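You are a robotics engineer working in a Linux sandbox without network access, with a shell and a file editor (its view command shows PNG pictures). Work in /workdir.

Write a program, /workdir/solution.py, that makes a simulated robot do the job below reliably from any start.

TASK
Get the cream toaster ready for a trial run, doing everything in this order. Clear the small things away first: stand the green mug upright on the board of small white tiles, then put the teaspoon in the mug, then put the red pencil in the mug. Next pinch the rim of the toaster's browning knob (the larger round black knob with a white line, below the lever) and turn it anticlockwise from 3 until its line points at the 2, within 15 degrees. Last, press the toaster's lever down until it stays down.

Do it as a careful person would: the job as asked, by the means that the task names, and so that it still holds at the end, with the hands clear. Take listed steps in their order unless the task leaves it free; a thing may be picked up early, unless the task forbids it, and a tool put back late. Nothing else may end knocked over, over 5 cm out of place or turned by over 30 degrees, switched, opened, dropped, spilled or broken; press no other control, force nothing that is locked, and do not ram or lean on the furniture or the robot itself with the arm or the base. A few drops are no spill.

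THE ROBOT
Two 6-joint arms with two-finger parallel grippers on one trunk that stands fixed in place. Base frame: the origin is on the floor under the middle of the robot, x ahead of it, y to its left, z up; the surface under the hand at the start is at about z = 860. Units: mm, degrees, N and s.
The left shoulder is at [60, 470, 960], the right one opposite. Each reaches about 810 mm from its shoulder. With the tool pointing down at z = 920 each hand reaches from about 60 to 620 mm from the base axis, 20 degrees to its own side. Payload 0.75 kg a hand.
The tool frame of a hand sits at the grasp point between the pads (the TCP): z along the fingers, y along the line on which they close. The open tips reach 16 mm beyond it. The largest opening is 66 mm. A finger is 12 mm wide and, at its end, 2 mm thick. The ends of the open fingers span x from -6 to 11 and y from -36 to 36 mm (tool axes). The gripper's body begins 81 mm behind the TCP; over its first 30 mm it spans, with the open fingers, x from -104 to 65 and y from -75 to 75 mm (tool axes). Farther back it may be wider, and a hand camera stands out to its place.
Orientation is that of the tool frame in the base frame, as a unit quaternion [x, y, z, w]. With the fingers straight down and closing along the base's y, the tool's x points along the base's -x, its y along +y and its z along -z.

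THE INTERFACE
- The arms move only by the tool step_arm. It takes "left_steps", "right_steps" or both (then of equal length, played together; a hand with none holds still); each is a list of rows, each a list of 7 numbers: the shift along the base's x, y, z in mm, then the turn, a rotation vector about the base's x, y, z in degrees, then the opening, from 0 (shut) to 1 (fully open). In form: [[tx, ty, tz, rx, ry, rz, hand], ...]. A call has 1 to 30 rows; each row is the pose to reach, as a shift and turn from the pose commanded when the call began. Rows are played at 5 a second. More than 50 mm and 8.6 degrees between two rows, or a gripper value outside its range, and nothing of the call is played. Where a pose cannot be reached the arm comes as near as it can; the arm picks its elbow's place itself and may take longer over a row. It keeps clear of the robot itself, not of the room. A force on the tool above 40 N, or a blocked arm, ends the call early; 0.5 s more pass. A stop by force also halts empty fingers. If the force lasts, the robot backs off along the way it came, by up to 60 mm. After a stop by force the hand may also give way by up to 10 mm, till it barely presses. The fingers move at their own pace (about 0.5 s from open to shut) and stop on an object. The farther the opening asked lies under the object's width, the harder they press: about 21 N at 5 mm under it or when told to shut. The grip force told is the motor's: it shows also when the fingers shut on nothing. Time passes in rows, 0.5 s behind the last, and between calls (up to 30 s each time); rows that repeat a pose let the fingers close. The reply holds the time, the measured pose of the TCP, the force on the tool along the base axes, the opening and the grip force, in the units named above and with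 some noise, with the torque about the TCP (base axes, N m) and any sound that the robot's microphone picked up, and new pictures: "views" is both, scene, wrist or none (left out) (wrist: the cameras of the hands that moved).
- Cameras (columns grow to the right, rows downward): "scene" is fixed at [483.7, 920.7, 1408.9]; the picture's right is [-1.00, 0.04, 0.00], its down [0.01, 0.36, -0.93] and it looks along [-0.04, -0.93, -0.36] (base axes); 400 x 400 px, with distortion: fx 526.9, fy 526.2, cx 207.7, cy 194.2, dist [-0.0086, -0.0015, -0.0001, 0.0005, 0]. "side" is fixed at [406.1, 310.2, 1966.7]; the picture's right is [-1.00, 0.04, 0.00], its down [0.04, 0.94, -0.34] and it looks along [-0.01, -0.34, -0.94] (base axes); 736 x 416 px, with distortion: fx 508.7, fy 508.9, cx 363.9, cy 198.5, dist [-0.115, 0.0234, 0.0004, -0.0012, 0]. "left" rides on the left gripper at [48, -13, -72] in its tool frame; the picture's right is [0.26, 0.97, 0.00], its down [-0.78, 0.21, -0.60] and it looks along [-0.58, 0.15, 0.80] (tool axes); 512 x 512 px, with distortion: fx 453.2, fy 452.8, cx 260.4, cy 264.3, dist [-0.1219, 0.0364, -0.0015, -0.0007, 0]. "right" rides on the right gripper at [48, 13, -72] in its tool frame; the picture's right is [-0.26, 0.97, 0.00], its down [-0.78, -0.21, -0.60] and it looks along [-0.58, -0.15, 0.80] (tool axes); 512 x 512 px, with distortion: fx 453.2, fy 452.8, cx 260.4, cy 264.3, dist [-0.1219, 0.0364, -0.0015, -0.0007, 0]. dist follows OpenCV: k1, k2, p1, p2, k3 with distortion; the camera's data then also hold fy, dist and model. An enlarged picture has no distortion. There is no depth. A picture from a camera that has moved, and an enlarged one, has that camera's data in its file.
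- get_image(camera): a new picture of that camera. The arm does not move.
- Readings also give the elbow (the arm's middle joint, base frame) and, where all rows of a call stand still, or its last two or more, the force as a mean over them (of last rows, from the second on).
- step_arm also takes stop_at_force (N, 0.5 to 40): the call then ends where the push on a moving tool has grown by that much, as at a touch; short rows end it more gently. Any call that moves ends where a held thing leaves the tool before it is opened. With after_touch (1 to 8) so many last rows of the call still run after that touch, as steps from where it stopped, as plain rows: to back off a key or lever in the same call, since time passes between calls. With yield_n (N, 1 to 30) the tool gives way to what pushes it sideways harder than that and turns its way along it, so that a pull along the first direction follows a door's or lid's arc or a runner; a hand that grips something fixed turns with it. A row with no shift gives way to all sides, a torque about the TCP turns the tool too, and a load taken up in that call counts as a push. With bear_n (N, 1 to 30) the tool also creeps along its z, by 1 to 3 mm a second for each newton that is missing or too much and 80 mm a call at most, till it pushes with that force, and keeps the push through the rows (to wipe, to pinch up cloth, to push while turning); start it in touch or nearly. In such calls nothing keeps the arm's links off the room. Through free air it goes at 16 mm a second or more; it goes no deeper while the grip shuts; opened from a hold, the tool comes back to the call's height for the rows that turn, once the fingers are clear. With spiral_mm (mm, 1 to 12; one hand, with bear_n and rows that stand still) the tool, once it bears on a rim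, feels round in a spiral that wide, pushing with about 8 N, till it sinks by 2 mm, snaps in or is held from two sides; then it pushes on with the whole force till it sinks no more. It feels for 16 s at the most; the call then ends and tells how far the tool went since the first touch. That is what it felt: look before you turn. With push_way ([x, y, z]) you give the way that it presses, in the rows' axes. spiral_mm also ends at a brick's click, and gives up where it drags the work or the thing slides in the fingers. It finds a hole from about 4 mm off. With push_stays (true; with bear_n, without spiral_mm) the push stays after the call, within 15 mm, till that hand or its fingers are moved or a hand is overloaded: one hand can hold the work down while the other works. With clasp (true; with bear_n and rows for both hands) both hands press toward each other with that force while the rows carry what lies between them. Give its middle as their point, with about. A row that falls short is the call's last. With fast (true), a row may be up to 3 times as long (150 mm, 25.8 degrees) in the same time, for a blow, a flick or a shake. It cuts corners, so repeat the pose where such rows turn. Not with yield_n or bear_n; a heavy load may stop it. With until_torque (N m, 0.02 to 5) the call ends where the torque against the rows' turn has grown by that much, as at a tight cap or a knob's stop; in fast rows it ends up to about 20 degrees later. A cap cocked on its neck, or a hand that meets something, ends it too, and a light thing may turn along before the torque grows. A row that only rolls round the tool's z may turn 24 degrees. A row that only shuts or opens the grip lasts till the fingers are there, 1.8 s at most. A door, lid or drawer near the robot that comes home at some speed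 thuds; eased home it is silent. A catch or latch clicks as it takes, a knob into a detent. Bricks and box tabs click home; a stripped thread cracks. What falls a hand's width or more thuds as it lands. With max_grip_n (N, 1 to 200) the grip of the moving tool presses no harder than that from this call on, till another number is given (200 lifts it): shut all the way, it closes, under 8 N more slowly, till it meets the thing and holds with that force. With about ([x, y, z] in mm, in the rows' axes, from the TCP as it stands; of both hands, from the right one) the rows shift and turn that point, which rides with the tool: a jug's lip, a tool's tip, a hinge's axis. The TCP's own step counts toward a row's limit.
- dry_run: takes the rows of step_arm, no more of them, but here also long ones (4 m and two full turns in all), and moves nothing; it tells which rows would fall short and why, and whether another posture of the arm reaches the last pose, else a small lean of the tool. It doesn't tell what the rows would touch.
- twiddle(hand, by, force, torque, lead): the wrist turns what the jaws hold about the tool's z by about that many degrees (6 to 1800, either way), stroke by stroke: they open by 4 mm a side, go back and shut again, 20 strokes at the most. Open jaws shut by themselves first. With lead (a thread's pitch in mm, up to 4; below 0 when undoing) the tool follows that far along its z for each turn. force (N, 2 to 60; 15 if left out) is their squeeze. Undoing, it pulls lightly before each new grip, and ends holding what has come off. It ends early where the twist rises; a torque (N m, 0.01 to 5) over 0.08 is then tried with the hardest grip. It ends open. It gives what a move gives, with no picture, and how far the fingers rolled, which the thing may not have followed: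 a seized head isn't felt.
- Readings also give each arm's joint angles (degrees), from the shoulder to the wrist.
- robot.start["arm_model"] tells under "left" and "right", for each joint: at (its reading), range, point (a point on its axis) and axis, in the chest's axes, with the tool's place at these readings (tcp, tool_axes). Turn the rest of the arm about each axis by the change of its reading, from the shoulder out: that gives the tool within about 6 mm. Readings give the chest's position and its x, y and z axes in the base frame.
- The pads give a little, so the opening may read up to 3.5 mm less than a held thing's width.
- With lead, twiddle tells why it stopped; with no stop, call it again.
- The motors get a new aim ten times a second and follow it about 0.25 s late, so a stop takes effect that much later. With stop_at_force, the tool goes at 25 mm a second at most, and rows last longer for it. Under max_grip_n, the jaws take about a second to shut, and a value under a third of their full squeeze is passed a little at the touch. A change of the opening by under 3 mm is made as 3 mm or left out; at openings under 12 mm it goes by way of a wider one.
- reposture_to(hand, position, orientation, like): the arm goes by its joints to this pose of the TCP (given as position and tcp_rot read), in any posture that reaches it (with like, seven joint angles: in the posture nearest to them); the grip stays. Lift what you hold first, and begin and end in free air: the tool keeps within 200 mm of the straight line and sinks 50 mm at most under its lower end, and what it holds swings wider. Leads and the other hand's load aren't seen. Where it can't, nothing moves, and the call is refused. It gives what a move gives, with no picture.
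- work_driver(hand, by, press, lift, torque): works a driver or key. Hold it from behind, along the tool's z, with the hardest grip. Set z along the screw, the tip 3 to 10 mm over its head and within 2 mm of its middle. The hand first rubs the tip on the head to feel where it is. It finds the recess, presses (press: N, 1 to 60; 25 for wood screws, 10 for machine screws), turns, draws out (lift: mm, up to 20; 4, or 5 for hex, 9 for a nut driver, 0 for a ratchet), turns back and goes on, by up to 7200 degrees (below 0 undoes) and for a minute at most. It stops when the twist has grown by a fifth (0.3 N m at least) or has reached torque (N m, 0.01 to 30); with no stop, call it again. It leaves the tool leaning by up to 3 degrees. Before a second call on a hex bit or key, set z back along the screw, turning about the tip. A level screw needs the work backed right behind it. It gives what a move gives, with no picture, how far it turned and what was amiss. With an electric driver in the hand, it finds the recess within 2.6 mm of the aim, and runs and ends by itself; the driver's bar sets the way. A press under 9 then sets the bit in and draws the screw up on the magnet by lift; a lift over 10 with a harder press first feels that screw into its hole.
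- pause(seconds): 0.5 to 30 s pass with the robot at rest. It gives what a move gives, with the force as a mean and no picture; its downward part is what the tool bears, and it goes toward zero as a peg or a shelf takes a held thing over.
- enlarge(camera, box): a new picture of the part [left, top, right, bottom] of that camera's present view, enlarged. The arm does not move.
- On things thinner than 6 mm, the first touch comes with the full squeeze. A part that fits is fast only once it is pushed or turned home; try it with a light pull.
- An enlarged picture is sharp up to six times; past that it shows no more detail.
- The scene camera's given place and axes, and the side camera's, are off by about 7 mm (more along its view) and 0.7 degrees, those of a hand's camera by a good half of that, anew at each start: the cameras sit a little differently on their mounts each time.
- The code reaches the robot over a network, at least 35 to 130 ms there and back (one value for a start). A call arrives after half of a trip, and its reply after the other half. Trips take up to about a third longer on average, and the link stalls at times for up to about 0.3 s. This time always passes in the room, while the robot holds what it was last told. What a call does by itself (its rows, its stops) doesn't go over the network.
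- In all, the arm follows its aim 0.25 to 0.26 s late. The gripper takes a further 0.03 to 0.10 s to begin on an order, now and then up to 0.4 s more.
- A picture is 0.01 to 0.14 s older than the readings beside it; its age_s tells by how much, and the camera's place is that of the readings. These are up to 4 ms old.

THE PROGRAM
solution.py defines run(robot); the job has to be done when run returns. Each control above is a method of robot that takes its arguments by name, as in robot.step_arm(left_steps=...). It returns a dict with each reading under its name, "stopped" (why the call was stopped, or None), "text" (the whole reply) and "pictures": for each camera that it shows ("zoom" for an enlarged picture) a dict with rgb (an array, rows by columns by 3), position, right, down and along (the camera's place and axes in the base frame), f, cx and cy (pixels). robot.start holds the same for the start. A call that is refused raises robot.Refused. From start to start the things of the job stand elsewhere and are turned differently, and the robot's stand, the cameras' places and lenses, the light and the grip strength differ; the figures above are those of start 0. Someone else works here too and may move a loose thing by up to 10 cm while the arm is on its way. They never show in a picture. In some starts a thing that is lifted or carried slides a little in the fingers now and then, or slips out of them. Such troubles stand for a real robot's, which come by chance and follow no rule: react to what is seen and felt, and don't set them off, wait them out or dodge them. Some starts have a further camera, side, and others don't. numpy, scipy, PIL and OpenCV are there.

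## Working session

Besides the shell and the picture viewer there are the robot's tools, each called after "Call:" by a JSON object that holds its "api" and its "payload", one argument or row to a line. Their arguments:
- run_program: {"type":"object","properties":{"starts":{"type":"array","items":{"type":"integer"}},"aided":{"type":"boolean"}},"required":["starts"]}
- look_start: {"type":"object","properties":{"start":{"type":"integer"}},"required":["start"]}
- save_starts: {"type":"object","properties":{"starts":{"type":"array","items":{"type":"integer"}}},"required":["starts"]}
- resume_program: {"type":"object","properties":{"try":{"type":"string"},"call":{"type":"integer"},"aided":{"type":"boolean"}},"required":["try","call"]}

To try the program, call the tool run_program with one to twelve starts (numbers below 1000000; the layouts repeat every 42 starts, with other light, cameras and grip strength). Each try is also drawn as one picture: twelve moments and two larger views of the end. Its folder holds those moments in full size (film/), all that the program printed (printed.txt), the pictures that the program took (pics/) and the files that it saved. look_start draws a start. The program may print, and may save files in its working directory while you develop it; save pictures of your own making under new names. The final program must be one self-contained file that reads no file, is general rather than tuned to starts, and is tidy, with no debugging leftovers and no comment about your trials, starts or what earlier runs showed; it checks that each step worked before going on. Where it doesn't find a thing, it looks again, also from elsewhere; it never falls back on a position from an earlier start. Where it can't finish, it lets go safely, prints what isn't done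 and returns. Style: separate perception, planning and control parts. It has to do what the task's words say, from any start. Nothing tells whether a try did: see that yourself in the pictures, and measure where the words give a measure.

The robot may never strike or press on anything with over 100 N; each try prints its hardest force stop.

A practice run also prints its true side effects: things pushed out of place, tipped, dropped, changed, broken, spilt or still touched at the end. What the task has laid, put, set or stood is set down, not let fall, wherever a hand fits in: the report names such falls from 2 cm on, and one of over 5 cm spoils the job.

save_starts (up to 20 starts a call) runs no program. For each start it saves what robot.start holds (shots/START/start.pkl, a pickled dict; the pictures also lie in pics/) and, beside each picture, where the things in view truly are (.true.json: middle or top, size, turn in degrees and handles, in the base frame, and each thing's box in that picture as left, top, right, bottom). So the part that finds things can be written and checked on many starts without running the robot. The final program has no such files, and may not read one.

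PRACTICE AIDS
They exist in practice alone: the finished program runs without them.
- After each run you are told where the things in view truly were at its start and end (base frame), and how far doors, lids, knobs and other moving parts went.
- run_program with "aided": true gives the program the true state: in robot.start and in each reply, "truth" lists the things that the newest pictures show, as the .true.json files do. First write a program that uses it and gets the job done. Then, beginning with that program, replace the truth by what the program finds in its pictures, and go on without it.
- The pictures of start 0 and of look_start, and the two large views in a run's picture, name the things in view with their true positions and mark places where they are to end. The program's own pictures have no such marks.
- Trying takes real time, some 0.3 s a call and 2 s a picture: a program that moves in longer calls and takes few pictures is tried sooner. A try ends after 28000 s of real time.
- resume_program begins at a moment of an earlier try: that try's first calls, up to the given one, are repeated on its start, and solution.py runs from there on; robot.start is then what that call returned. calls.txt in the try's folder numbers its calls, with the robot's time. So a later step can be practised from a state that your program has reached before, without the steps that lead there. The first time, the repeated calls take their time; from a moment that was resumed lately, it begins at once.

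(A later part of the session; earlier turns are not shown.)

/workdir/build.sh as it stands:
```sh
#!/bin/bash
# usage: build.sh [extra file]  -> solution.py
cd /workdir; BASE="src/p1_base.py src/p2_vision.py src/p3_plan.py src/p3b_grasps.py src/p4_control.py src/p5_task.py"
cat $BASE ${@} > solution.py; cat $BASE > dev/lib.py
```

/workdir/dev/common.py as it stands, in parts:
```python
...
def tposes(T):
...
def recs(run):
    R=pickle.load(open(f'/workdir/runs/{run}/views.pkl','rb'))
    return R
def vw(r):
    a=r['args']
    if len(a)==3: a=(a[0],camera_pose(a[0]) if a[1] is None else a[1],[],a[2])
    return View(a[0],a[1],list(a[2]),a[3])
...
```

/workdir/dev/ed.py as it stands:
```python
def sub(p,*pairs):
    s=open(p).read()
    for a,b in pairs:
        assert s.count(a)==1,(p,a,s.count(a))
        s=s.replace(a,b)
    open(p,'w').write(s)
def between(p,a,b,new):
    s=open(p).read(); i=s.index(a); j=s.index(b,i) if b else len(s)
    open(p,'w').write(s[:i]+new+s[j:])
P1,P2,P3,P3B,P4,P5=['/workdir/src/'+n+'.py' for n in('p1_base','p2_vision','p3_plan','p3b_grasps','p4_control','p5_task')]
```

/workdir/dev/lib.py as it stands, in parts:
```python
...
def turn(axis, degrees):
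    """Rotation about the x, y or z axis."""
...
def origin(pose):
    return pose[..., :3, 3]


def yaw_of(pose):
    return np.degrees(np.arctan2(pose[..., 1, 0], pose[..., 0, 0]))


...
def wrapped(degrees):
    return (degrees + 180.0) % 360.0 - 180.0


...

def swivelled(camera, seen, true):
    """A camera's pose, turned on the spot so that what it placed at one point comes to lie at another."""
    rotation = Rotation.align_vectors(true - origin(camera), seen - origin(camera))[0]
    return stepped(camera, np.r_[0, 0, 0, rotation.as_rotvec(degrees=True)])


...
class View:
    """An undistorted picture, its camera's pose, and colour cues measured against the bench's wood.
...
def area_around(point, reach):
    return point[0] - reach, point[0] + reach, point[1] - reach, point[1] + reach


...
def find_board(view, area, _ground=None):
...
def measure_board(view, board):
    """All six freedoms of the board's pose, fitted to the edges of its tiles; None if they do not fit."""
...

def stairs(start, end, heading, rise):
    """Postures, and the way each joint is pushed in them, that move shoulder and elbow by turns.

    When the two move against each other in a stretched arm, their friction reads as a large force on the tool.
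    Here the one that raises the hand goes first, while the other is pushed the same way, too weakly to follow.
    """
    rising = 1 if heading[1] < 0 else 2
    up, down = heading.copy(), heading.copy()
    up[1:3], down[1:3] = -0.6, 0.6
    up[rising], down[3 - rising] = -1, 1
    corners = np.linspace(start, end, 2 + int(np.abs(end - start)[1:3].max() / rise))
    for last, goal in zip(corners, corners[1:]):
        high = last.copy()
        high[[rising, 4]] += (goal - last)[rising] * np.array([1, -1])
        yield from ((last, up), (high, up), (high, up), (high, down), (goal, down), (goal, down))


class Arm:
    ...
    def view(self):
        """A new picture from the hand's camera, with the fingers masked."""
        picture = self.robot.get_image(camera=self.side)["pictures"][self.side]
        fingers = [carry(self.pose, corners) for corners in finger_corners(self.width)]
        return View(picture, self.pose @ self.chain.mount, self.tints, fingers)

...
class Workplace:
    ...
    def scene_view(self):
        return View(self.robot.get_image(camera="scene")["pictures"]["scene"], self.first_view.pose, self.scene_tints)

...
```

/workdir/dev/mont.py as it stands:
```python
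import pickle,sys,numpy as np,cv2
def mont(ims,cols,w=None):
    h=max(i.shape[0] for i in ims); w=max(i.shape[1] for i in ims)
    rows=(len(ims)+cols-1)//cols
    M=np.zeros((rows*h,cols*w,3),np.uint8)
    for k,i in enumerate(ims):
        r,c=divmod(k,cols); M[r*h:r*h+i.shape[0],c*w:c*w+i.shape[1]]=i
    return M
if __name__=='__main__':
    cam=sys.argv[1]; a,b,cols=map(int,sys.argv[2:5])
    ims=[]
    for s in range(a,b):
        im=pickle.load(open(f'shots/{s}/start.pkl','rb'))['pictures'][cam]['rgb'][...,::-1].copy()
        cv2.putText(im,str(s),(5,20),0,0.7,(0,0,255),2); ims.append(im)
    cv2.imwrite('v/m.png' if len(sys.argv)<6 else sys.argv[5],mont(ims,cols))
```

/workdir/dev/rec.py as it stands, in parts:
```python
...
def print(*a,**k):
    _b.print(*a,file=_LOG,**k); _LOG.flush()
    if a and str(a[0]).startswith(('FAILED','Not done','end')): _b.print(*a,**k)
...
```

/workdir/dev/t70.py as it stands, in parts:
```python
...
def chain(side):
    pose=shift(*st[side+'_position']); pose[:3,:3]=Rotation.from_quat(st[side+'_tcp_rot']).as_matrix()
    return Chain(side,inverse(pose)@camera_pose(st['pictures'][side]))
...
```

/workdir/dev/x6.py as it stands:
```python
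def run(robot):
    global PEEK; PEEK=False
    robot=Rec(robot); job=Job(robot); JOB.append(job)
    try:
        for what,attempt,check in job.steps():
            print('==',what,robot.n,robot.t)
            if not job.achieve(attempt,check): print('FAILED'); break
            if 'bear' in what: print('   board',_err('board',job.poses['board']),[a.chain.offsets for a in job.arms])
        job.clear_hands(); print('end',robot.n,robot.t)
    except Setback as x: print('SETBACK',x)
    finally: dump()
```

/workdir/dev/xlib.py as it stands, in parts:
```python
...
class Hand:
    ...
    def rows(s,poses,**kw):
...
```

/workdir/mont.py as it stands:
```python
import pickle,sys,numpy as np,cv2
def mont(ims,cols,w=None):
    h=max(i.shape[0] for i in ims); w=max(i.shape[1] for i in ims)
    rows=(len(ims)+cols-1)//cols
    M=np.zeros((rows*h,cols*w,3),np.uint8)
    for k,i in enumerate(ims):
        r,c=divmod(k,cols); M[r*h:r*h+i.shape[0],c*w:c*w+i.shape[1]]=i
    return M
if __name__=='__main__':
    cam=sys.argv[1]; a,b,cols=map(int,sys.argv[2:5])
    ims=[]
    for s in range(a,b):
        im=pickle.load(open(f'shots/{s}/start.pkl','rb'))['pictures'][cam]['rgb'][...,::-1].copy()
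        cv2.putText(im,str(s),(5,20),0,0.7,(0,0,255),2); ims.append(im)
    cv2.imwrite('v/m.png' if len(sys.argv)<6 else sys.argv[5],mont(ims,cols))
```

View /workdir/v/a.png

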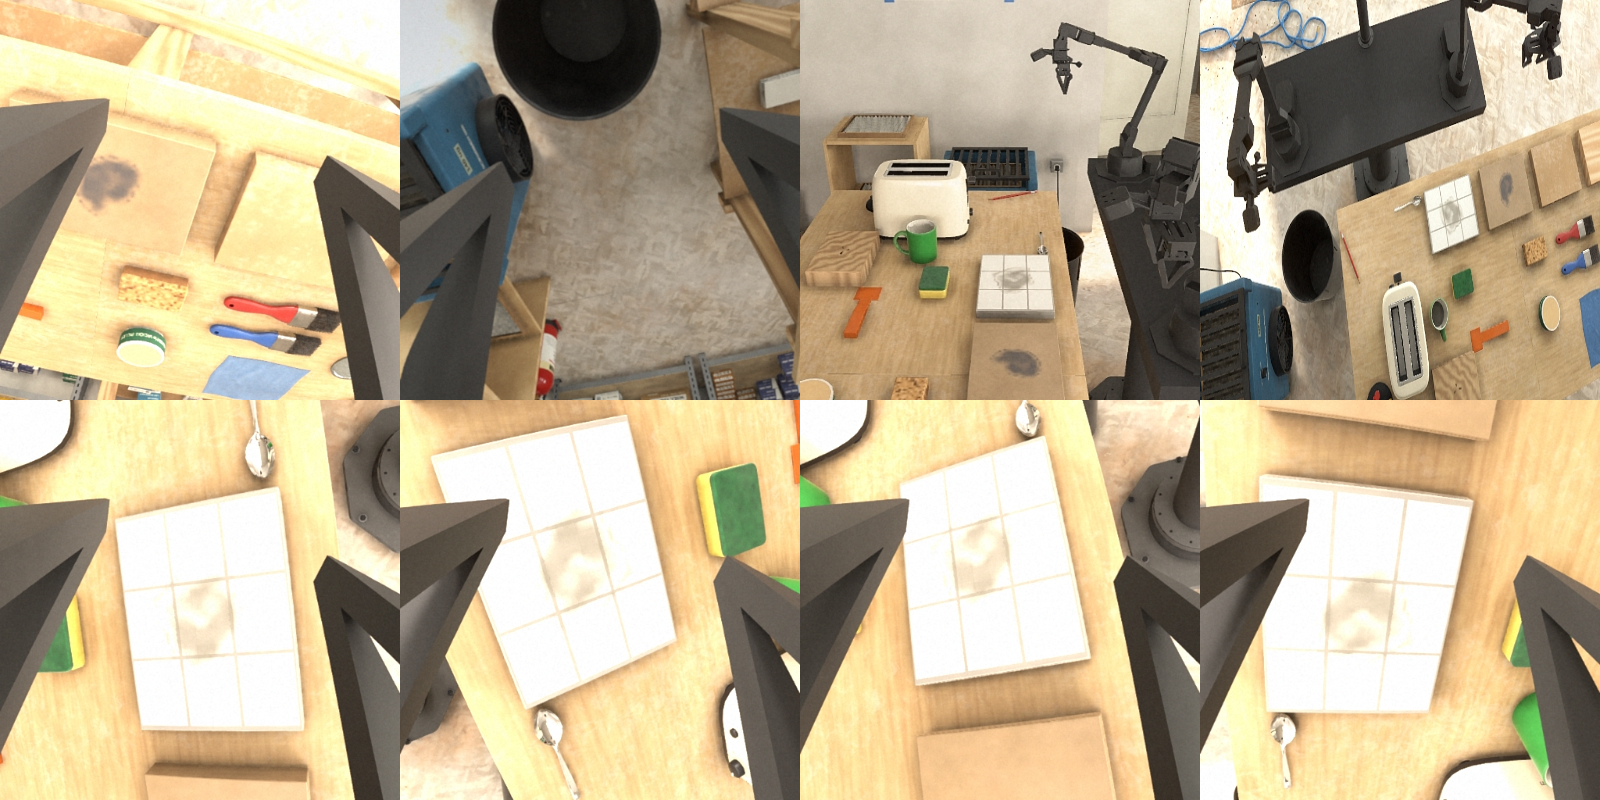

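```bash
cd /workdir && head -14 runs/046_start149/calls.txt | cut -c1-150; cat > solution.py <<'EOF'
import numpy as np, cv2
def run(robot):
    ims=[]
    for k in range(6):
        im=robot.get_image(camera='left')['pictures']['left']['rgb']; print('plain',im.mean((0,1)).round(),np.median(im,(0,1)))
    ims.append(im)
    for box in ([0,0,512,512],[40,40,470,470],[140,110,420,430],[200,180,360,340],[230,220,300,290]):
        im=robot.enlarge(camera='left',box=box)['pictures']['zoom']['rgb']; print(box,im.shape,im.mean((0,1)).round(),np.median(im,(0,1))); ims.append(cv2.resize(im,(512,512)))
    cv2.imwrite('m.png',np.vstack([np.hstack(ims[:3]),np.hstack(ims[3:])])[...,::-1])
EOF
```

```text
1 0.8 s reposture_to
2 3.2 s step_arm
3 4.0 s reposture_to
4 6.3 s step_arm
5 11.3 s step_arm
6 11.3 s get_image
7 18.5 s step_arm
8 19.8 s step_arm
9 19.9 s get_image
10 25.4 s step_arm
11 25.5 s get_image
12 31.1 s step_arm
13 31.1 s get_image
14 32.6 s step_arm
```

Call:
{"api": "resume_program", "payload": {
  "try": "046_start149",
  "call": 7,
  "aided": true
}}

```text
start 149: the program ran to its end; ended at 19 s after 11 calls; force stops 0; side effects: none; picture: runs/047_start149/film.png
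truly, at the start (base frame, mm): mug middle [737.0, 170.0, 907.0], turned 10.0 degrees; tile sample board middle [470.0, 305.0, 871.0], turned -90.0 degrees; teaspoon middle [395.0, 102.0, 867.0], turned 91.0 degrees; pencil middle [475.0, -206.0, 864.0], turned 22.0 degrees; toaster browning dial middle [602.0, -25.0, 898.0], turned to 100.0 degrees (shut 0.0, open 250.0); toaster lever middle [711.0, 5.0, 986.0], slid to -0.0 (shut 0.0, open 76.0); marked panel middle [470.0, 595.0, 875.0], turned -90.0 degrees; MDF panel middle [470.0, 885.0, 875.0], turned -90.0 degrees
truly, at the end (base frame, mm): mug middle [737.0, 170.0, 907.0], turned 10.0 degrees; tile sample board middle [470.0, 305.0, 871.0], turned -90.0 degrees; teaspoon middle [395.0, 102.0, 867.0], turned 91.0 degrees; pencil middle [475.0, -206.0, 864.0], turned 22.0 degrees; toaster browning dial middle [602.0, -25.0, 898.0], turned to 100.0 degrees (shut 0.0, open 250.0); toaster lever middle [711.0, 5.0, 986.0], slid to -0.0 (shut 0.0, open 76.0); marked panel middle [470.0, 595.0, 875.0], turned -90.0 degrees; grout sponge middle [670.0, 305.0, 876.0]; toaster cancel button middle [605.0, 35.0, 898.0], slid to -0.0 (shut 0.0, open 2.0)
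truly, parts that move: toaster browning dial turns from 0 (shut) to 250 (open) degrees: 100 at the start, 100 to 100 on the way, 100 at the end; toaster lever slides from 0 (shut) to 76 (open) mm: -0 at the start, -0 to -0 on the way, -0 at the end; toaster cancel button slides from 0 (shut) to 2 (open) mm: -0 at the start, -0 to -0 on the way, -0 at the end
plain [222. 219. 195.] [254. 254. 214.]
plain [220. 215. 187.] [254. 253. 198.]
plain [221. 217. 190.] [254. 254. 204.]
plain [218. 212. 182.] [254. 252. 190.]
plain [220. 216. 188.] [254. 253. 200.]
plain [219. 215. 186.] [254. 253. 196.]
[0, 0, 512, 512] (512, 512, 3) [219. 215. 188.] [254. 254. 202.]
[40, 40, 470, 470] (512, 512, 3) [225. 218. 187.] [254. 252. 191.]
[140, 110, 420, 430] (512, 512, 3) [242. 235. 204.] [255. 253. 214.]
[200, 180, 360, 340] (512, 512, 3) [254. 250. 235.] [255. 254. 253.]
[230, 220, 300, 290] (512, 512, 3) [254. 253. 248.] [255. 255. 254.]
```

```bash
cd /workdir/dev && python - <<'EOF'
from common import *
for run,sd in(('046_start149','left'),('046_start148','left'),('046_start148','right'),('036_start98','left'),('036_start104','right')):
    R=[r for r in recs(run) if r.get('side')==sd][:26]
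    print(run,sd)
    im=[r['args'][0]['rgb'].astype(float) for r in R]
    print(' mean',[int(x.mean()) for x in im])
    print(' cent',[int(x[128:384,128:384].mean()) for x in im])
    print(' lin ',[int(255*((x/255)**2.2).mean()**(1/2.2)) for x in im])
    print(' fing',[int(np.median(x[200:260,5:40])) for x in im])
    if '149' in run:
        for r,x in zip(R,im): print(r['args'][1][:3,3],r['args'][1][:3,2]*10,r['args'][1][:3,1]*10,int(np.median(x[...,2])),int(np.median(x[200:260,5:40])))
EOF
```

```text
046_start149 left
 mean [202, 211, 195, 207, 206, 207, 189, 206, 206, 207, 202, 205, 206, 208, 204, 205, 205, 200, 201, 202, 203, 193, 196, 205, 204, 197]
 cent [245, 244, 227, 242, 241, 241, 239, 248, 249, 249, 247, 248, 249, 249, 248, 248, 249, 246, 247, 247, 231, 234, 237, 247, 247, 244]
 lin  [215, 221, 208, 218, 217, 218, 204, 218, 218, 219, 215, 217, 218, 219, 217, 217, 217, 213, 214, 213, 215, 206, 209, 217, 217, 211]
 fing [97, 92, 79, 87, 85, 87, 96, 113, 113, 116, 108, 112, 112, 117, 111, 112, 112, 104, 96, 86, 82, 77, 97, 106, 105, 97]
[ 404.7  452.2 1193.4] [ 1.8 -3.7 -9.1] [ 0.2  9.3 -3.8] 187 97
[ 381.1  361.3 1195.7] [ 3.  -3.  -9.1] [-3.3 -9.2  1.9] 205 92
[ 235.6  225.4 1216.8] [ 5.3  3.2 -7.8] [-7.1  6.7 -2. ] 175 79
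[ 380.8  360.7 1195.4] [ 2.9 -3.  -9.1] [-3.4 -9.2  2. ] 195 87
[ 380.2  360.9 1196.7] [ 3.  -3.1 -9. ] [-3.3 -9.2  2. ] 192 85
[ 382.1  360.4 1197.8] [ 3.  -3.1 -9. ] [-3.4 -9.2  2. ] 195 87
[ 355.4  273.7 1214.5] [ 3.1  0.9 -9.5] [1.3 9.8 1.3] 165 96
[ 416.4  276.1 1197.9] [ 1.   1.3 -9.9] [-2.9  9.5  0.9] 198 113
[ 418.1  276.1 1197.3] [ 1.   1.3 -9.9] [-3.   9.5  0.9] 198 113
[ 418.2  275.8 1198.1] [ 1.   1.3 -9.9] [-2.9  9.5  0.9] 201 116
[ 417.4  274.4 1198.1] [ 1.   1.3 -9.9] [-2.9  9.5  0.9] 189 108
[ 417.8  274.9 1197.7] [ 1.   1.3 -9.9] [-3.   9.5  1. ] 196 112
[ 418.   275.4 1198.1] [ 1.   1.2 -9.9] [-3.   9.5  0.9] 197 112
[ 418.4  277.  1198.2] [ 1.   1.2 -9.9] [-2.9  9.5  0.9] 204 117
[ 417.2  275.9 1197.1] [ 1.   1.3 -9.9] [-2.9  9.5  1. ] 194 111
[ 417.   274.5 1198.5] [ 1.   1.2 -9.9] [-2.9  9.5  0.9] 196 112
[ 419.4  275.4 1197. ] [ 0.9  1.2 -9.9] [-2.9  9.5  0.9] 196 112
[ 419.   275.3 1197.3] [ 0.9  1.3 -9.9] [-2.9  9.5  0.9] 183 104
[ 403.   450.9 1192. ] [ 1.8 -3.8 -9.1] [ 0.3  9.2 -3.8] 183 96
[ 419.3  263.4 1200.3] [ 1.9  0.3 -9.8] [-2.3 -9.7 -0.8] 191 86
[ 241.7   95.5 1196.4] [ 4.5  6.  -6.6] [-8.8  4.  -2.4] 191 82
[ 379.7  359.1 1198.1] [ 3.  -3.1 -9. ] [-3.4 -9.2  2.1] 166 77
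[ 325.6  336.5 1201.3] [ 4.  -0.4 -9.2] [-3.7  9.  -2. ] 169 97
[ 324.1  346.7 1214.7] [ 2.8 -1.3 -9.5] [-3.1  9.3 -2.1] 202 106
[ 324.3  347.  1215.8] [ 2.8 -1.3 -9.5] [-3.1  9.3 -2.1] 199 105
[ 323.8  346.7 1217. ] [ 2.8 -1.3 -9.5] [-3.   9.3 -2.1] 182 97
046_start148 left
 mean [101, 119, 111, 123, 105, 108, 91, 93, 103, 121, 96, 101, 91, 118, 114, 99, 96, 104]
 cent [146, 164, 145, 172, 149, 101, 79, 104, 114, 141, 103, 114, 83, 121, 137, 132, 105, 123]
 lin  [115, 135, 124, 140, 124, 126, 107, 111, 113, 137, 109, 112, 105, 132, 127, 113, 108, 117]
 fing [41, 36, 54, 44, 39, 35, 46, 32, 34, 41, 41, 42, 41, 37, 35, 37, 47, 37]
046_start148 right
 mean [136, 114, 119, 118, 107, 114, 121, 101, 93, 133, 122, 121]
 cent [155, 150, 145, 161, 140, 123, 142, 105, 108, 154, 171, 169]
 lin  [150, 130, 132, 137, 127, 130, 133, 113, 108, 148, 138, 138]
 fing [228, 92, 64, 72, 108, 71, 66, 124, 135, 152, 113, 82]
036_start98 left
 mean [173, 161, 147, 161, 149, 150, 114, 146, 135, 124, 131, 128, 121, 125, 140, 123, 160, 130, 163, 160, 162]
 cent [227, 219, 189, 220, 213, 147, 109, 151, 137, 120, 140, 140, 118, 152, 160, 122, 186, 144, 177, 184, 176]
 lin  [192, 178, 166, 181, 171, 169, 131, 163, 153, 141, 145, 144, 138, 148, 157, 144, 179, 147, 178, 178, 179]
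 fing [74, 51, 48, 47, 75, 61, 56, 51, 45, 62, 60, 58, 61, 39, 62, 45, 63, 57, 69, 59, 43]
036_start104 right
 mean [166, 160, 151, 149, 166, 154, 154, 133, 162, 145, 140, 134, 139, 119, 167, 163]
 cent [183, 214, 185, 195, 207, 185, 179, 148, 178, 166, 174, 147, 165, 139, 198, 183]
 lin  [182, 179, 168, 168, 182, 171, 168, 150, 173, 155, 152, 148, 157, 140, 182, 178]
 fing [194, 183, 75, 174, 65, 219, 46, 117, 167, 22, 178, 174, 176, 187, 151, 206]
```

```bash
cd /workdir/dev && python - <<'EOF'
from common import *
R=recs('046_start149'); rows=[]
for i,r in enumerate(R):
    if 'sight_board' not in r['by']: continue
    im=r['args'][0]['rgb']
    if np.median(im[...,2])>192: continue
    v=vw(r); b=tposes(r['truth'])['board']
    seen,score=find_board(v,area_around(origin(b),130))
    m=measure_board(v,seen@turn('z',180.*(abs(wrapped(yaw_of(seen)-yaw_of(b)))>90))) if score>.3 else None
    rows.append((np.median(im[...,2]),i,score,(im[...,1]>=250).mean(),m is not None,np.round(v.eye)))
for r in sorted(rows,key=lambda r:r[0]): print('%.0f v%d %.2f clip %.2f'%r[:4],r[4],r[5])
import os
mx=[]
for d in sorted(glob.glob('/workdir/runs/0[34]*_start*')):
    if not os.path.exists(d+'/views.pkl') or '149' in d: continue
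    try: R=recs(os.path.basename(d))
    except Exception: continue
    mx.append((max([(r['args'][0]['rgb'][...,1]>=250).mean() for r in R if r.get('side')]+[0]),os.path.basename(d)))
print(sorted(mx)[-8:])
EOF
```

```text
153 v54 0.79 clip 0.23 True [ 357.  384. 1198.]
156 v53 0.66 clip 0.24 True [ 367.  431. 1208.]
157 v78 0.70 clip 0.28 True [ 450.  451. 1182.]
165 v7 0.61 clip 0.31 True [ 355.  274. 1215.]
166 v22 0.64 clip 0.29 True [ 380.  359. 1198.]
169 v23 0.49 clip 0.37 True [ 326.  336. 1201.]
169 v43 0.59 clip 0.36 True [ 356.  274. 1216.]
169 v50 0.43 clip 0.43 False [ 467.  542. 1201.]
169 v68 0.51 clip 0.36 True [ 310.  343. 1205.]
172 v32 0.52 clip 0.38 True [ 325.  347. 1216.]
173 v77 0.57 clip 0.41 True [ 362.  274. 1180.]
174 v65 0.51 clip 0.42 True [ 326.  329. 1198.]
175 v3 0.42 clip 0.41 False [ 236.  225. 1217.]
175 v62 0.52 clip 0.44 True [ 395.  327. 1213.]
175 v64 0.49 clip 0.43 False [ 325.  330. 1197.]
176 v69 0.44 clip 0.43 False [ 339.  315. 1256.]
176 v70 0.43 clip 0.44 False [ 340.  313. 1256.]
176 v75 0.48 clip 0.42 False [ 242.   97. 1199.]
177 v51 0.41 clip 0.46 False [ 368.  432. 1207.]
179 v34 0.49 clip 0.47 False [ 350.  361. 1184.]
180 v48 0.37 clip 0.49 False [ 467.  542. 1201.]
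180 v55 0.45 clip 0.48 False [ 404.  452. 1189.]
181 v49 0.37 clip 0.49 False [ 466.  542. 1202.]
182 v26 0.43 clip 0.50 False [ 324.  347. 1217.]
182 v31 0.43 clip 0.49 False [ 323.  348. 1216.]
182 v73 0.40 clip 0.51 False [ 361.  413. 1233.]
183 v18 0.47 clip 0.48 False [ 419.  275. 1197.]
183 v19 0.40 clip 0.53 False [ 403.  451. 1192.]
183 v37 0.44 clip 0.52 False [ 404.  452. 1195.]
183 v41 0.44 clip 0.53 False [ 381.  360. 1198.]
183 v52 0.39 clip 0.51 False [ 366.  431. 1208.]
184 v42 0.45 clip 0.52 False [ 356.  274. 1216.]
184 v46 0.50 clip 0.47 True [ 408.  355. 1213.]
185 v38 0.43 clip 0.55 False [ 419.  266. 1199.]
185 v58 0.43 clip 0.54 False [ 380.  359. 1198.]
185 v67 0.41 clip 0.53 False [ 309.  344. 1205.]
186 v30 0.41 clip 0.53 False [ 324.  348. 1216.]
186 v35 0.43 clip 0.55 False [ 350.  361. 1183.]
187 v1 0.38 clip 0.56 False [ 405.  452. 1193.]
188 v33 0.41 clip 0.57 False [ 350.  361. 1184.]
188 v47 0.35 clip 0.53 False [ 468.  543. 1202.]
188 v56 0.42 clip 0.57 False [ 362.  273. 1180.]
188 v59 0.41 clip 0.57 False [ 380.  360. 1198.]
188 v61 0.40 clip 0.57 False [ 381.  361. 1197.]
188 v76 0.44 clip 0.56 False [ 361.  273. 1177.]
189 v11 0.45 clip 0.54 False [ 417.  274. 1198.]
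189 v40 0.40 clip 0.58 False [ 381.  361. 1196.]
189 v71 0.39 clip 0.60 False [ 339.  313. 1256.]
189 v72 0.39 clip 0.60 False [ 339.  314. 1255.]
189 v74 0.43 clip 0.57 False [ 361.  272. 1180.]
190 v63 0.40 clip 0.58 False [ 328.  331. 1198.]
191 v20 0.39 clip 0.57 False [ 419.  263. 1200.]
191 v21 0.36 clip 0.58 False [ 242.   96. 1196.]
191 v28 0.40 clip 0.57 False [ 325.  348. 1216.]
191 v39 0.38 clip 0.58 False [ 241.   97. 1196.]
192 v5 0.43 clip 0.60 False [ 380.  361. 1197.]
192 v82 0.45 clip 0.54 False [ 452.  207. 1181.]
192 v85 0.44 clip 0.54 False [ 451.  207. 1182.]
[(np.float64(0.18836212158203125), '041_start123'), (np.float64(0.19461822509765625), '041_start133'), (np.float64(0.20294189453125), '033_start87'), (np.float64(0.2052001953125), '039_start116'), (np.float64(0.21410369873046875), '039_start108'), (np.float64(0.21686172485351562), '039_start117'), (np.float64(0.22827529907226562), '036_start107'), (np.float64(0.2613868713378906), '036_start98')]
```

Call:
{"api": "save_starts", "payload": {
  "starts": [4200,4201,4202,4203,4204,4205,4206,4207,4208,4209,4210,4211,4212,4213,4214,4215,4216,4217,4218,4219]
}}

```text
shots/4200: start.pkl, pics/000_scene.true.json, pics/000_right.true.json, pics/000_left.true.json, pics/000_side.true.json
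shots/4201: start.pkl, pics/000_scene.true.json, pics/000_right.true.json, pics/000_left.true.json, pics/000_side.true.json
shots/4202: start.pkl, pics/000_scene.true.json, pics/000_right.true.json, pics/000_left.true.json, pics/000_side.true.json
shots/4203: start.pkl, pics/000_scene.true.json, pics/000_right.true.json, pics/000_left.true.json, pics/000_side.true.json
shots/4204: start.pkl, pics/000_scene.true.json, pics/000_right.true.json, pics/000_left.true.json, pics/000_side.true.json
shots/4205: start.pkl, pics/000_scene.true.json, pics/000_right.true.json, pics/000_left.true.json, pics/000_side.true.json
shots/4206: start.pkl, pics/000_scene.true.json, pics/000_right.true.json, pics/000_left.true.json, pics/000_side.true.json
shots/4207: start.pkl, pics/000_scene.true.json, pics/000_right.true.json, pics/000_left.true.json, pics/000_side.true.json
shots/4208: start.pkl, pics/000_scene.true.json, pics/000_right.true.json, pics/000_left.true.json, pics/000_side.true.json
shots/4209: start.pkl, pics/000_scene.true.json, pics/000_right.true.json, pics/000_left.true.json, pics/000_side.true.json
shots/4210: start.pkl, pics/000_scene.true.json, pics/000_right.true.json, pics/000_left.true.json, pics/000_side.true.json
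shots/4211: start.pkl, pics/000_scene.true.json, pics/000_right.true.json, pics/000_left.true.json, pics/000_side.true.json
shots/4212: start.pkl, pics/000_scene.true.json, pics/000_right.true.json, pics/000_left.true.json, pics/000_side.true.json
shots/4213: start.pkl, pics/000_scene.true.json, pics/000_right.true.json, pics/000_left.true.json, pics/000_side.true.json
shots/4214: start.pkl, pics/000_scene.true.json, pics/000_right.true.json, pics/000_left.true.json, pics/000_side.true.json
shots/4215: start.pkl, pics/000_scene.true.json, pics/000_right.true.json, pics/000_left.true.json, pics/000_side.true.json
shots/4216: start.pkl, pics/000_scene.true.json, pics/000_right.true.json, pics/000_left.true.json, pics/000_side.true.json
shots/4217: start.pkl, pics/000_scene.true.json, pics/000_right.true.json, pics/000_left.true.json, pics/000_side.true.json
shots/4218: start.pkl, pics/000_scene.true.json, pics/000_right.true.json, pics/000_left.true.json, pics/000_side.true.json
shots/4219: start.pkl, pics/000_scene.true.json, pics/000_right.true.json, pics/000_left.true.json, pics/000_side.true.json
```

```bash
cd /workdir/dev && cat > t78.py <<'EOF'
from common import *
rows={}
for d in sorted(glob.glob('/workdir/runs/*_start*'))+sorted(glob.glob('/workdir/shots/*')):
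    s=int(d.split('start')[-1] if 'runs' in d else d.split('/')[-1])
    for c in('left','right','scene'):
        im=cv2.imread(d+f'/pics/000_{c}.png')
        if im is not None and (s,c) not in rows: rows[s,c]=(np.median(im[...,1]),np.percentile(im[...,1],90),(im[...,1]>=250).mean())
for c in('left','right','scene'):
    L=sorted((v,k[0]) for k,v in rows.items() if k[1]==c)
    print(c,len(L),'dark',[(s,int(v[0]),int(v[1])) for v,s in L[:5]],'bright',[(s,int(v[0]),round(v[2],2)) for v,s in L[-5:]])
EOF
python t78.py
```

```text
left 143 dark [(23, 110, 143), (130, 111, 178), (58, 112, 135), (24, 113, 137), (4204, 113, 148)] bright [(98, 177, np.float64(0.17)), (107, 179, np.float64(0.03)), (67, 179, np.float64(0.23)), (10, 183, np.float64(0.04)), (149, 229, np.float64(0.26))]
right 143 dark [(5, 78, 113), (137, 84, 143), (113, 86, 136), (1, 92, 160), (128, 93, 144)] bright [(43, 170, np.float64(0.06)), (4200, 170, np.float64(0.08)), (114, 171, np.float64(0.09)), (104, 177, np.float64(0.06)), (75, 177, np.float64(0.08))]
scene 143 dark [(134, 91, 164), (1, 104, 158), (128, 109, 181), (13, 113, 167), (4208, 114, 184)] bright [(88, 169, np.float64(0.1)), (4200, 172, np.float64(0.07)), (9, 173, np.float64(0.07)), (25, 176, np.float64(0.0)), (11, 180, np.float64(0.05))][ WARN:0@1.003] global loadsave.cpp:275 findDecoder imread_('/workdir/runs/015_start5/pics/000_left.png'): can't open/read file: check file path/integrity
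[ WARN:0@1.003] global loadsave.cpp:275 findDecoder imread_('/workdir/runs/015_start5/pics/000_right.png'): can't open/read file: check file path/integrity
[ WARN:0@1.003] global loadsave.cpp:275 findDecoder imread_('/workdir/runs/015_start5/pics/000_scene.png'): can't open/read file: check file path/integrity
[ WARN:0@1.565] global loadsave.cpp:275 findDecoder imread_('/workdir/runs/020_start32/pics/000_left.png'): can't open/read file: check file path/integrity
[ WARN:0@1.565] global loadsave.cpp:275 findDecoder imread_('/workdir/runs/020_start32/pics/000_right.png'): can't open/read file: check file path/integrity
[ WARN:0@1.565] global loadsave.cpp:275 findDecoder imread_('/workdir/runs/020_start32/pics/000_scene.png'): can't open/read file: check file path/integrity
[ WARN:0@1.641] global loadsave.cpp:275 findDecoder imread_('/workdir/runs/022_start8/pics/000_left.png'): can't open/read file: check file path/integrity
[ WARN:0@1.641] global loadsave.cpp:275 findDecoder imread_('/workdir/runs/022_start8/pics/000_right.png'): can't open/read file: check file path/integrity
[ WARN:0@1.641] global loadsave.cpp:275 findDecoder imread_('/workdir/runs/022_start8/pics/000_scene.png'): can't open/read file: check file path/integrity
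[ WARN:0@1.768] global loadsave.cpp:275 findDecoder imread_('/workdir/runs/024_start20/pics/000_left.png'): can't open/read file: check file path/integrity
[ WARN:0@1.768] global loadsave.cpp:275 findDecoder imread_('/workdir/runs/024_start20/pics/000_right.png'): can't open/read file: check file path/integrity
[ WARN:0@1.768] global loadsave.cpp:275 findDecoder imread_('/workdir/runs/024_start20/pics/000_scene.png'): can't open/read file: check file path/integrity
[ WARN:0@2.239] global loadsave.cpp:275 findDecoder imread_('/workdir/runs/027_start73/pics/000_left.png'): can't open/read file: check file path/integrity
[ WARN:0@2.239] global loadsave.cpp:275 findDecoder imread_('/workdir/runs/027_start73/pics/000_right.png'): can't open/read file: check file path/integrity
[ WARN:0@2.239] global loadsave.cpp:275 findDecoder imread_('/workdir/runs/027_start73/pics/000_scene.png'): can't open/read file: check file path/integrity
[ WARN:0@2.610] global loadsave.cpp:275 findDecoder imread_('/workdir/runs/032_start13/pics/000_left.png'): can't open/read file: check file path/integrity
[ WARN:0@2.610] global loadsave.cpp:275 findDecoder imread_('/workdir/runs/032_start13/pics/000_right.png'): can't open/read file: check file path/integrity
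[ WARN:0@2.610] global loadsave.cpp:275 findDecoder imread_('/workdir/runs/032_start13/pics/000_scene.png'): can't open/read file: check file path/integrity
[ WARN:0@2.896] global loadsave.cpp:275 findDecoder imread_('/workdir/runs/034_start88/pics/000_left.png'): can't open/read file: check file path/integrity
[ WARN:0@2.896] global loadsave.cpp:275 findDecoder imread_('/workdir/runs/034_start88/pics/000_right.png'): can't open/read file: check file path/integrity
[ WARN:0@2.896] global loadsave.cpp:275 findDecoder imread_('/workdir/runs/034_start88/pics/000_scene.png'): can't open/read file: check file path/integrity
[ WARN:0@2.896] global loadsave.cpp:275 findDecoder imread_('/workdir/runs/035_start88/pics/000_left.png'): can't open/read file: check file path/integrity
[ WARN:0@2.896] global loadsave.cpp:275 findDecoder imread_('/workdir/runs/035_start88/pics/000_right.png'): can't open/read file: check file path/integrity
[ WARN:0@2.896] global loadsave.cpp:275 findDecoder imread_('/workdir/runs/035_start88/pics/000_scene.png'): can't open/read file: check file path/integrity
[ WARN:0@3.194] global loadsave.cpp:275 findDecoder imread_('/workdir/runs/037_start96/pics/000_left.png'): can't open/read file: check file path/integrity
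[ WARN:0@3.194] global loadsave.cpp:275 findDecoder imread_('/workdir/runs/037_start96/pics/000_right.png'): can't open/read file: check file path/integrity
[ WARN:0@3.194] global loadsave.cpp:275 findDecoder imread_('/workdir/runs/037_start96/pics/000_scene.png'): can't open/read file: check file path/integrity
[ WARN:0@3.194] global loadsave.cpp:275 findDecoder imread_('/workdir/runs/038_start99/pics/000_left.png'): can't open/read file: check file path/integrity
[ WARN:0@3.194] global loadsave.cpp:275 findDecoder imread_('/workdir/runs/038_start99/pics/000_right.png'): can't open/read file: check file path/integrity
[ WARN:0@3.194] global loadsave.cpp:275 findDecoder imread_('/workdir/runs/038_start99/pics/000_scene.png'): can't open/read file: check file path/integrity
[ WARN:0@4.060] global loadsave.cpp:275 findDecoder imread_('/workdir/runs/042_start130/pics/000_left.png'): can't open/read file: check file path/integrity
[ WARN:0@4.060] global loadsave.cpp:275 findDecoder imread_('/workdir/runs/042_start130/pics/000_right.png'): can't open/read file: check file path/integrity
[ WARN:0@4.060] global loadsave.cpp:275 findDecoder imread_('/workdir/runs/042_start130/pics/000_scene.png'): can't open/read file: check file path/integrity
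[ WARN:0@4.060] global loadsave.cpp:275 findDecoder imread_('/workdir/runs/043_start130/pics/000_left.png'): can't open/read file: check file path/integrity
[ WARN:0@4.060] global loadsave.cpp:275 findDecoder imread_('/workdir/runs/043_start130/pics/000_right.png'): can't open/read file: check file path/integrity
[ WARN:0@4.060] global loadsave.cpp:275 findDecoder imread_('/workdir/runs/043_start130/pics/000_scene.png'): can't open/read file: check file path/integrity
[ WARN:0@4.060] global loadsave.cpp:275 findDecoder imread_('/workdir/runs/044_start130/pics/000_left.png'): can't open/read file: check file path/integrity
[ WARN:0@4.060] global loadsave.cpp:275 findDecoder imread_('/workdir/runs/044_start130/pics/000_right.png'): can't open/read file: check file path/integrity
[ WARN:0@4.060] global loadsave.cpp:275 findDecoder imread_('/workdir/runs/044_start130/pics/000_scene.png'): can't open/read file: check file path/integrity
[ WARN:0@4.304] global loadsave.cpp:275 findDecoder imread_('/workdir/runs/047_start149/pics/000_left.png'): can't open/read file: check file path/integrity
[ WARN:0@4.305] global loadsave.cpp:275 findDecoder imread_('/workdir/runs/047_start149/pics/000_right.png'): can't open/read file: check file path/integrity
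[ WARN:0@4.305] global loadsave.cpp:275 findDecoder imread_('/workdir/runs/047_start149/pics/000_scene.png'): can't open/read file: check file path/integrity
```

```bash
cd /workdir/dev && cat > e92.py <<'EOF'
from ed import *
sub(P2,('''def swivelled(''','''def washed_out(picture):
    """The share of a picture that is too bright to show anything."""
    return (picture["rgb"][..., 1] >= 250).mean()


def swivelled('''))
sub(P4,('''def stairs(start''','''def snapshot(robot, camera):
    """A new picture. As the exposure wavers, one that is washed out is taken again, and the best is kept."""
    pictures = []
    while len(pictures) < 24 and min(map(washed_out, pictures), default=1) > 0.36:
        pictures.append(robot.get_image(camera=camera)["pictures"][camera])
    return min(pictures, key=washed_out)


def stairs(start'''),('''        picture = self.robot.get_image(camera=self.side)["pictures"][self.side]
''',''),('return View(picture, self.pose @ self.chain.mount, self.tints, fingers)','return View(snapshot(self.robot, self.side), self.pose @ self.chain.mount, self.tints, fingers)'))
sub(P5,('View(self.robot.get_image(camera="scene")["pictures"]["scene"], self.first','View(snapshot(self.robot, "scene"), self.first'))
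EOF
python e92.py; cd ..; ./build.sh dev/rec.py dev/x6.py; python -c "import solution" ; rm -f log.txt
```

```text
(no output)
```

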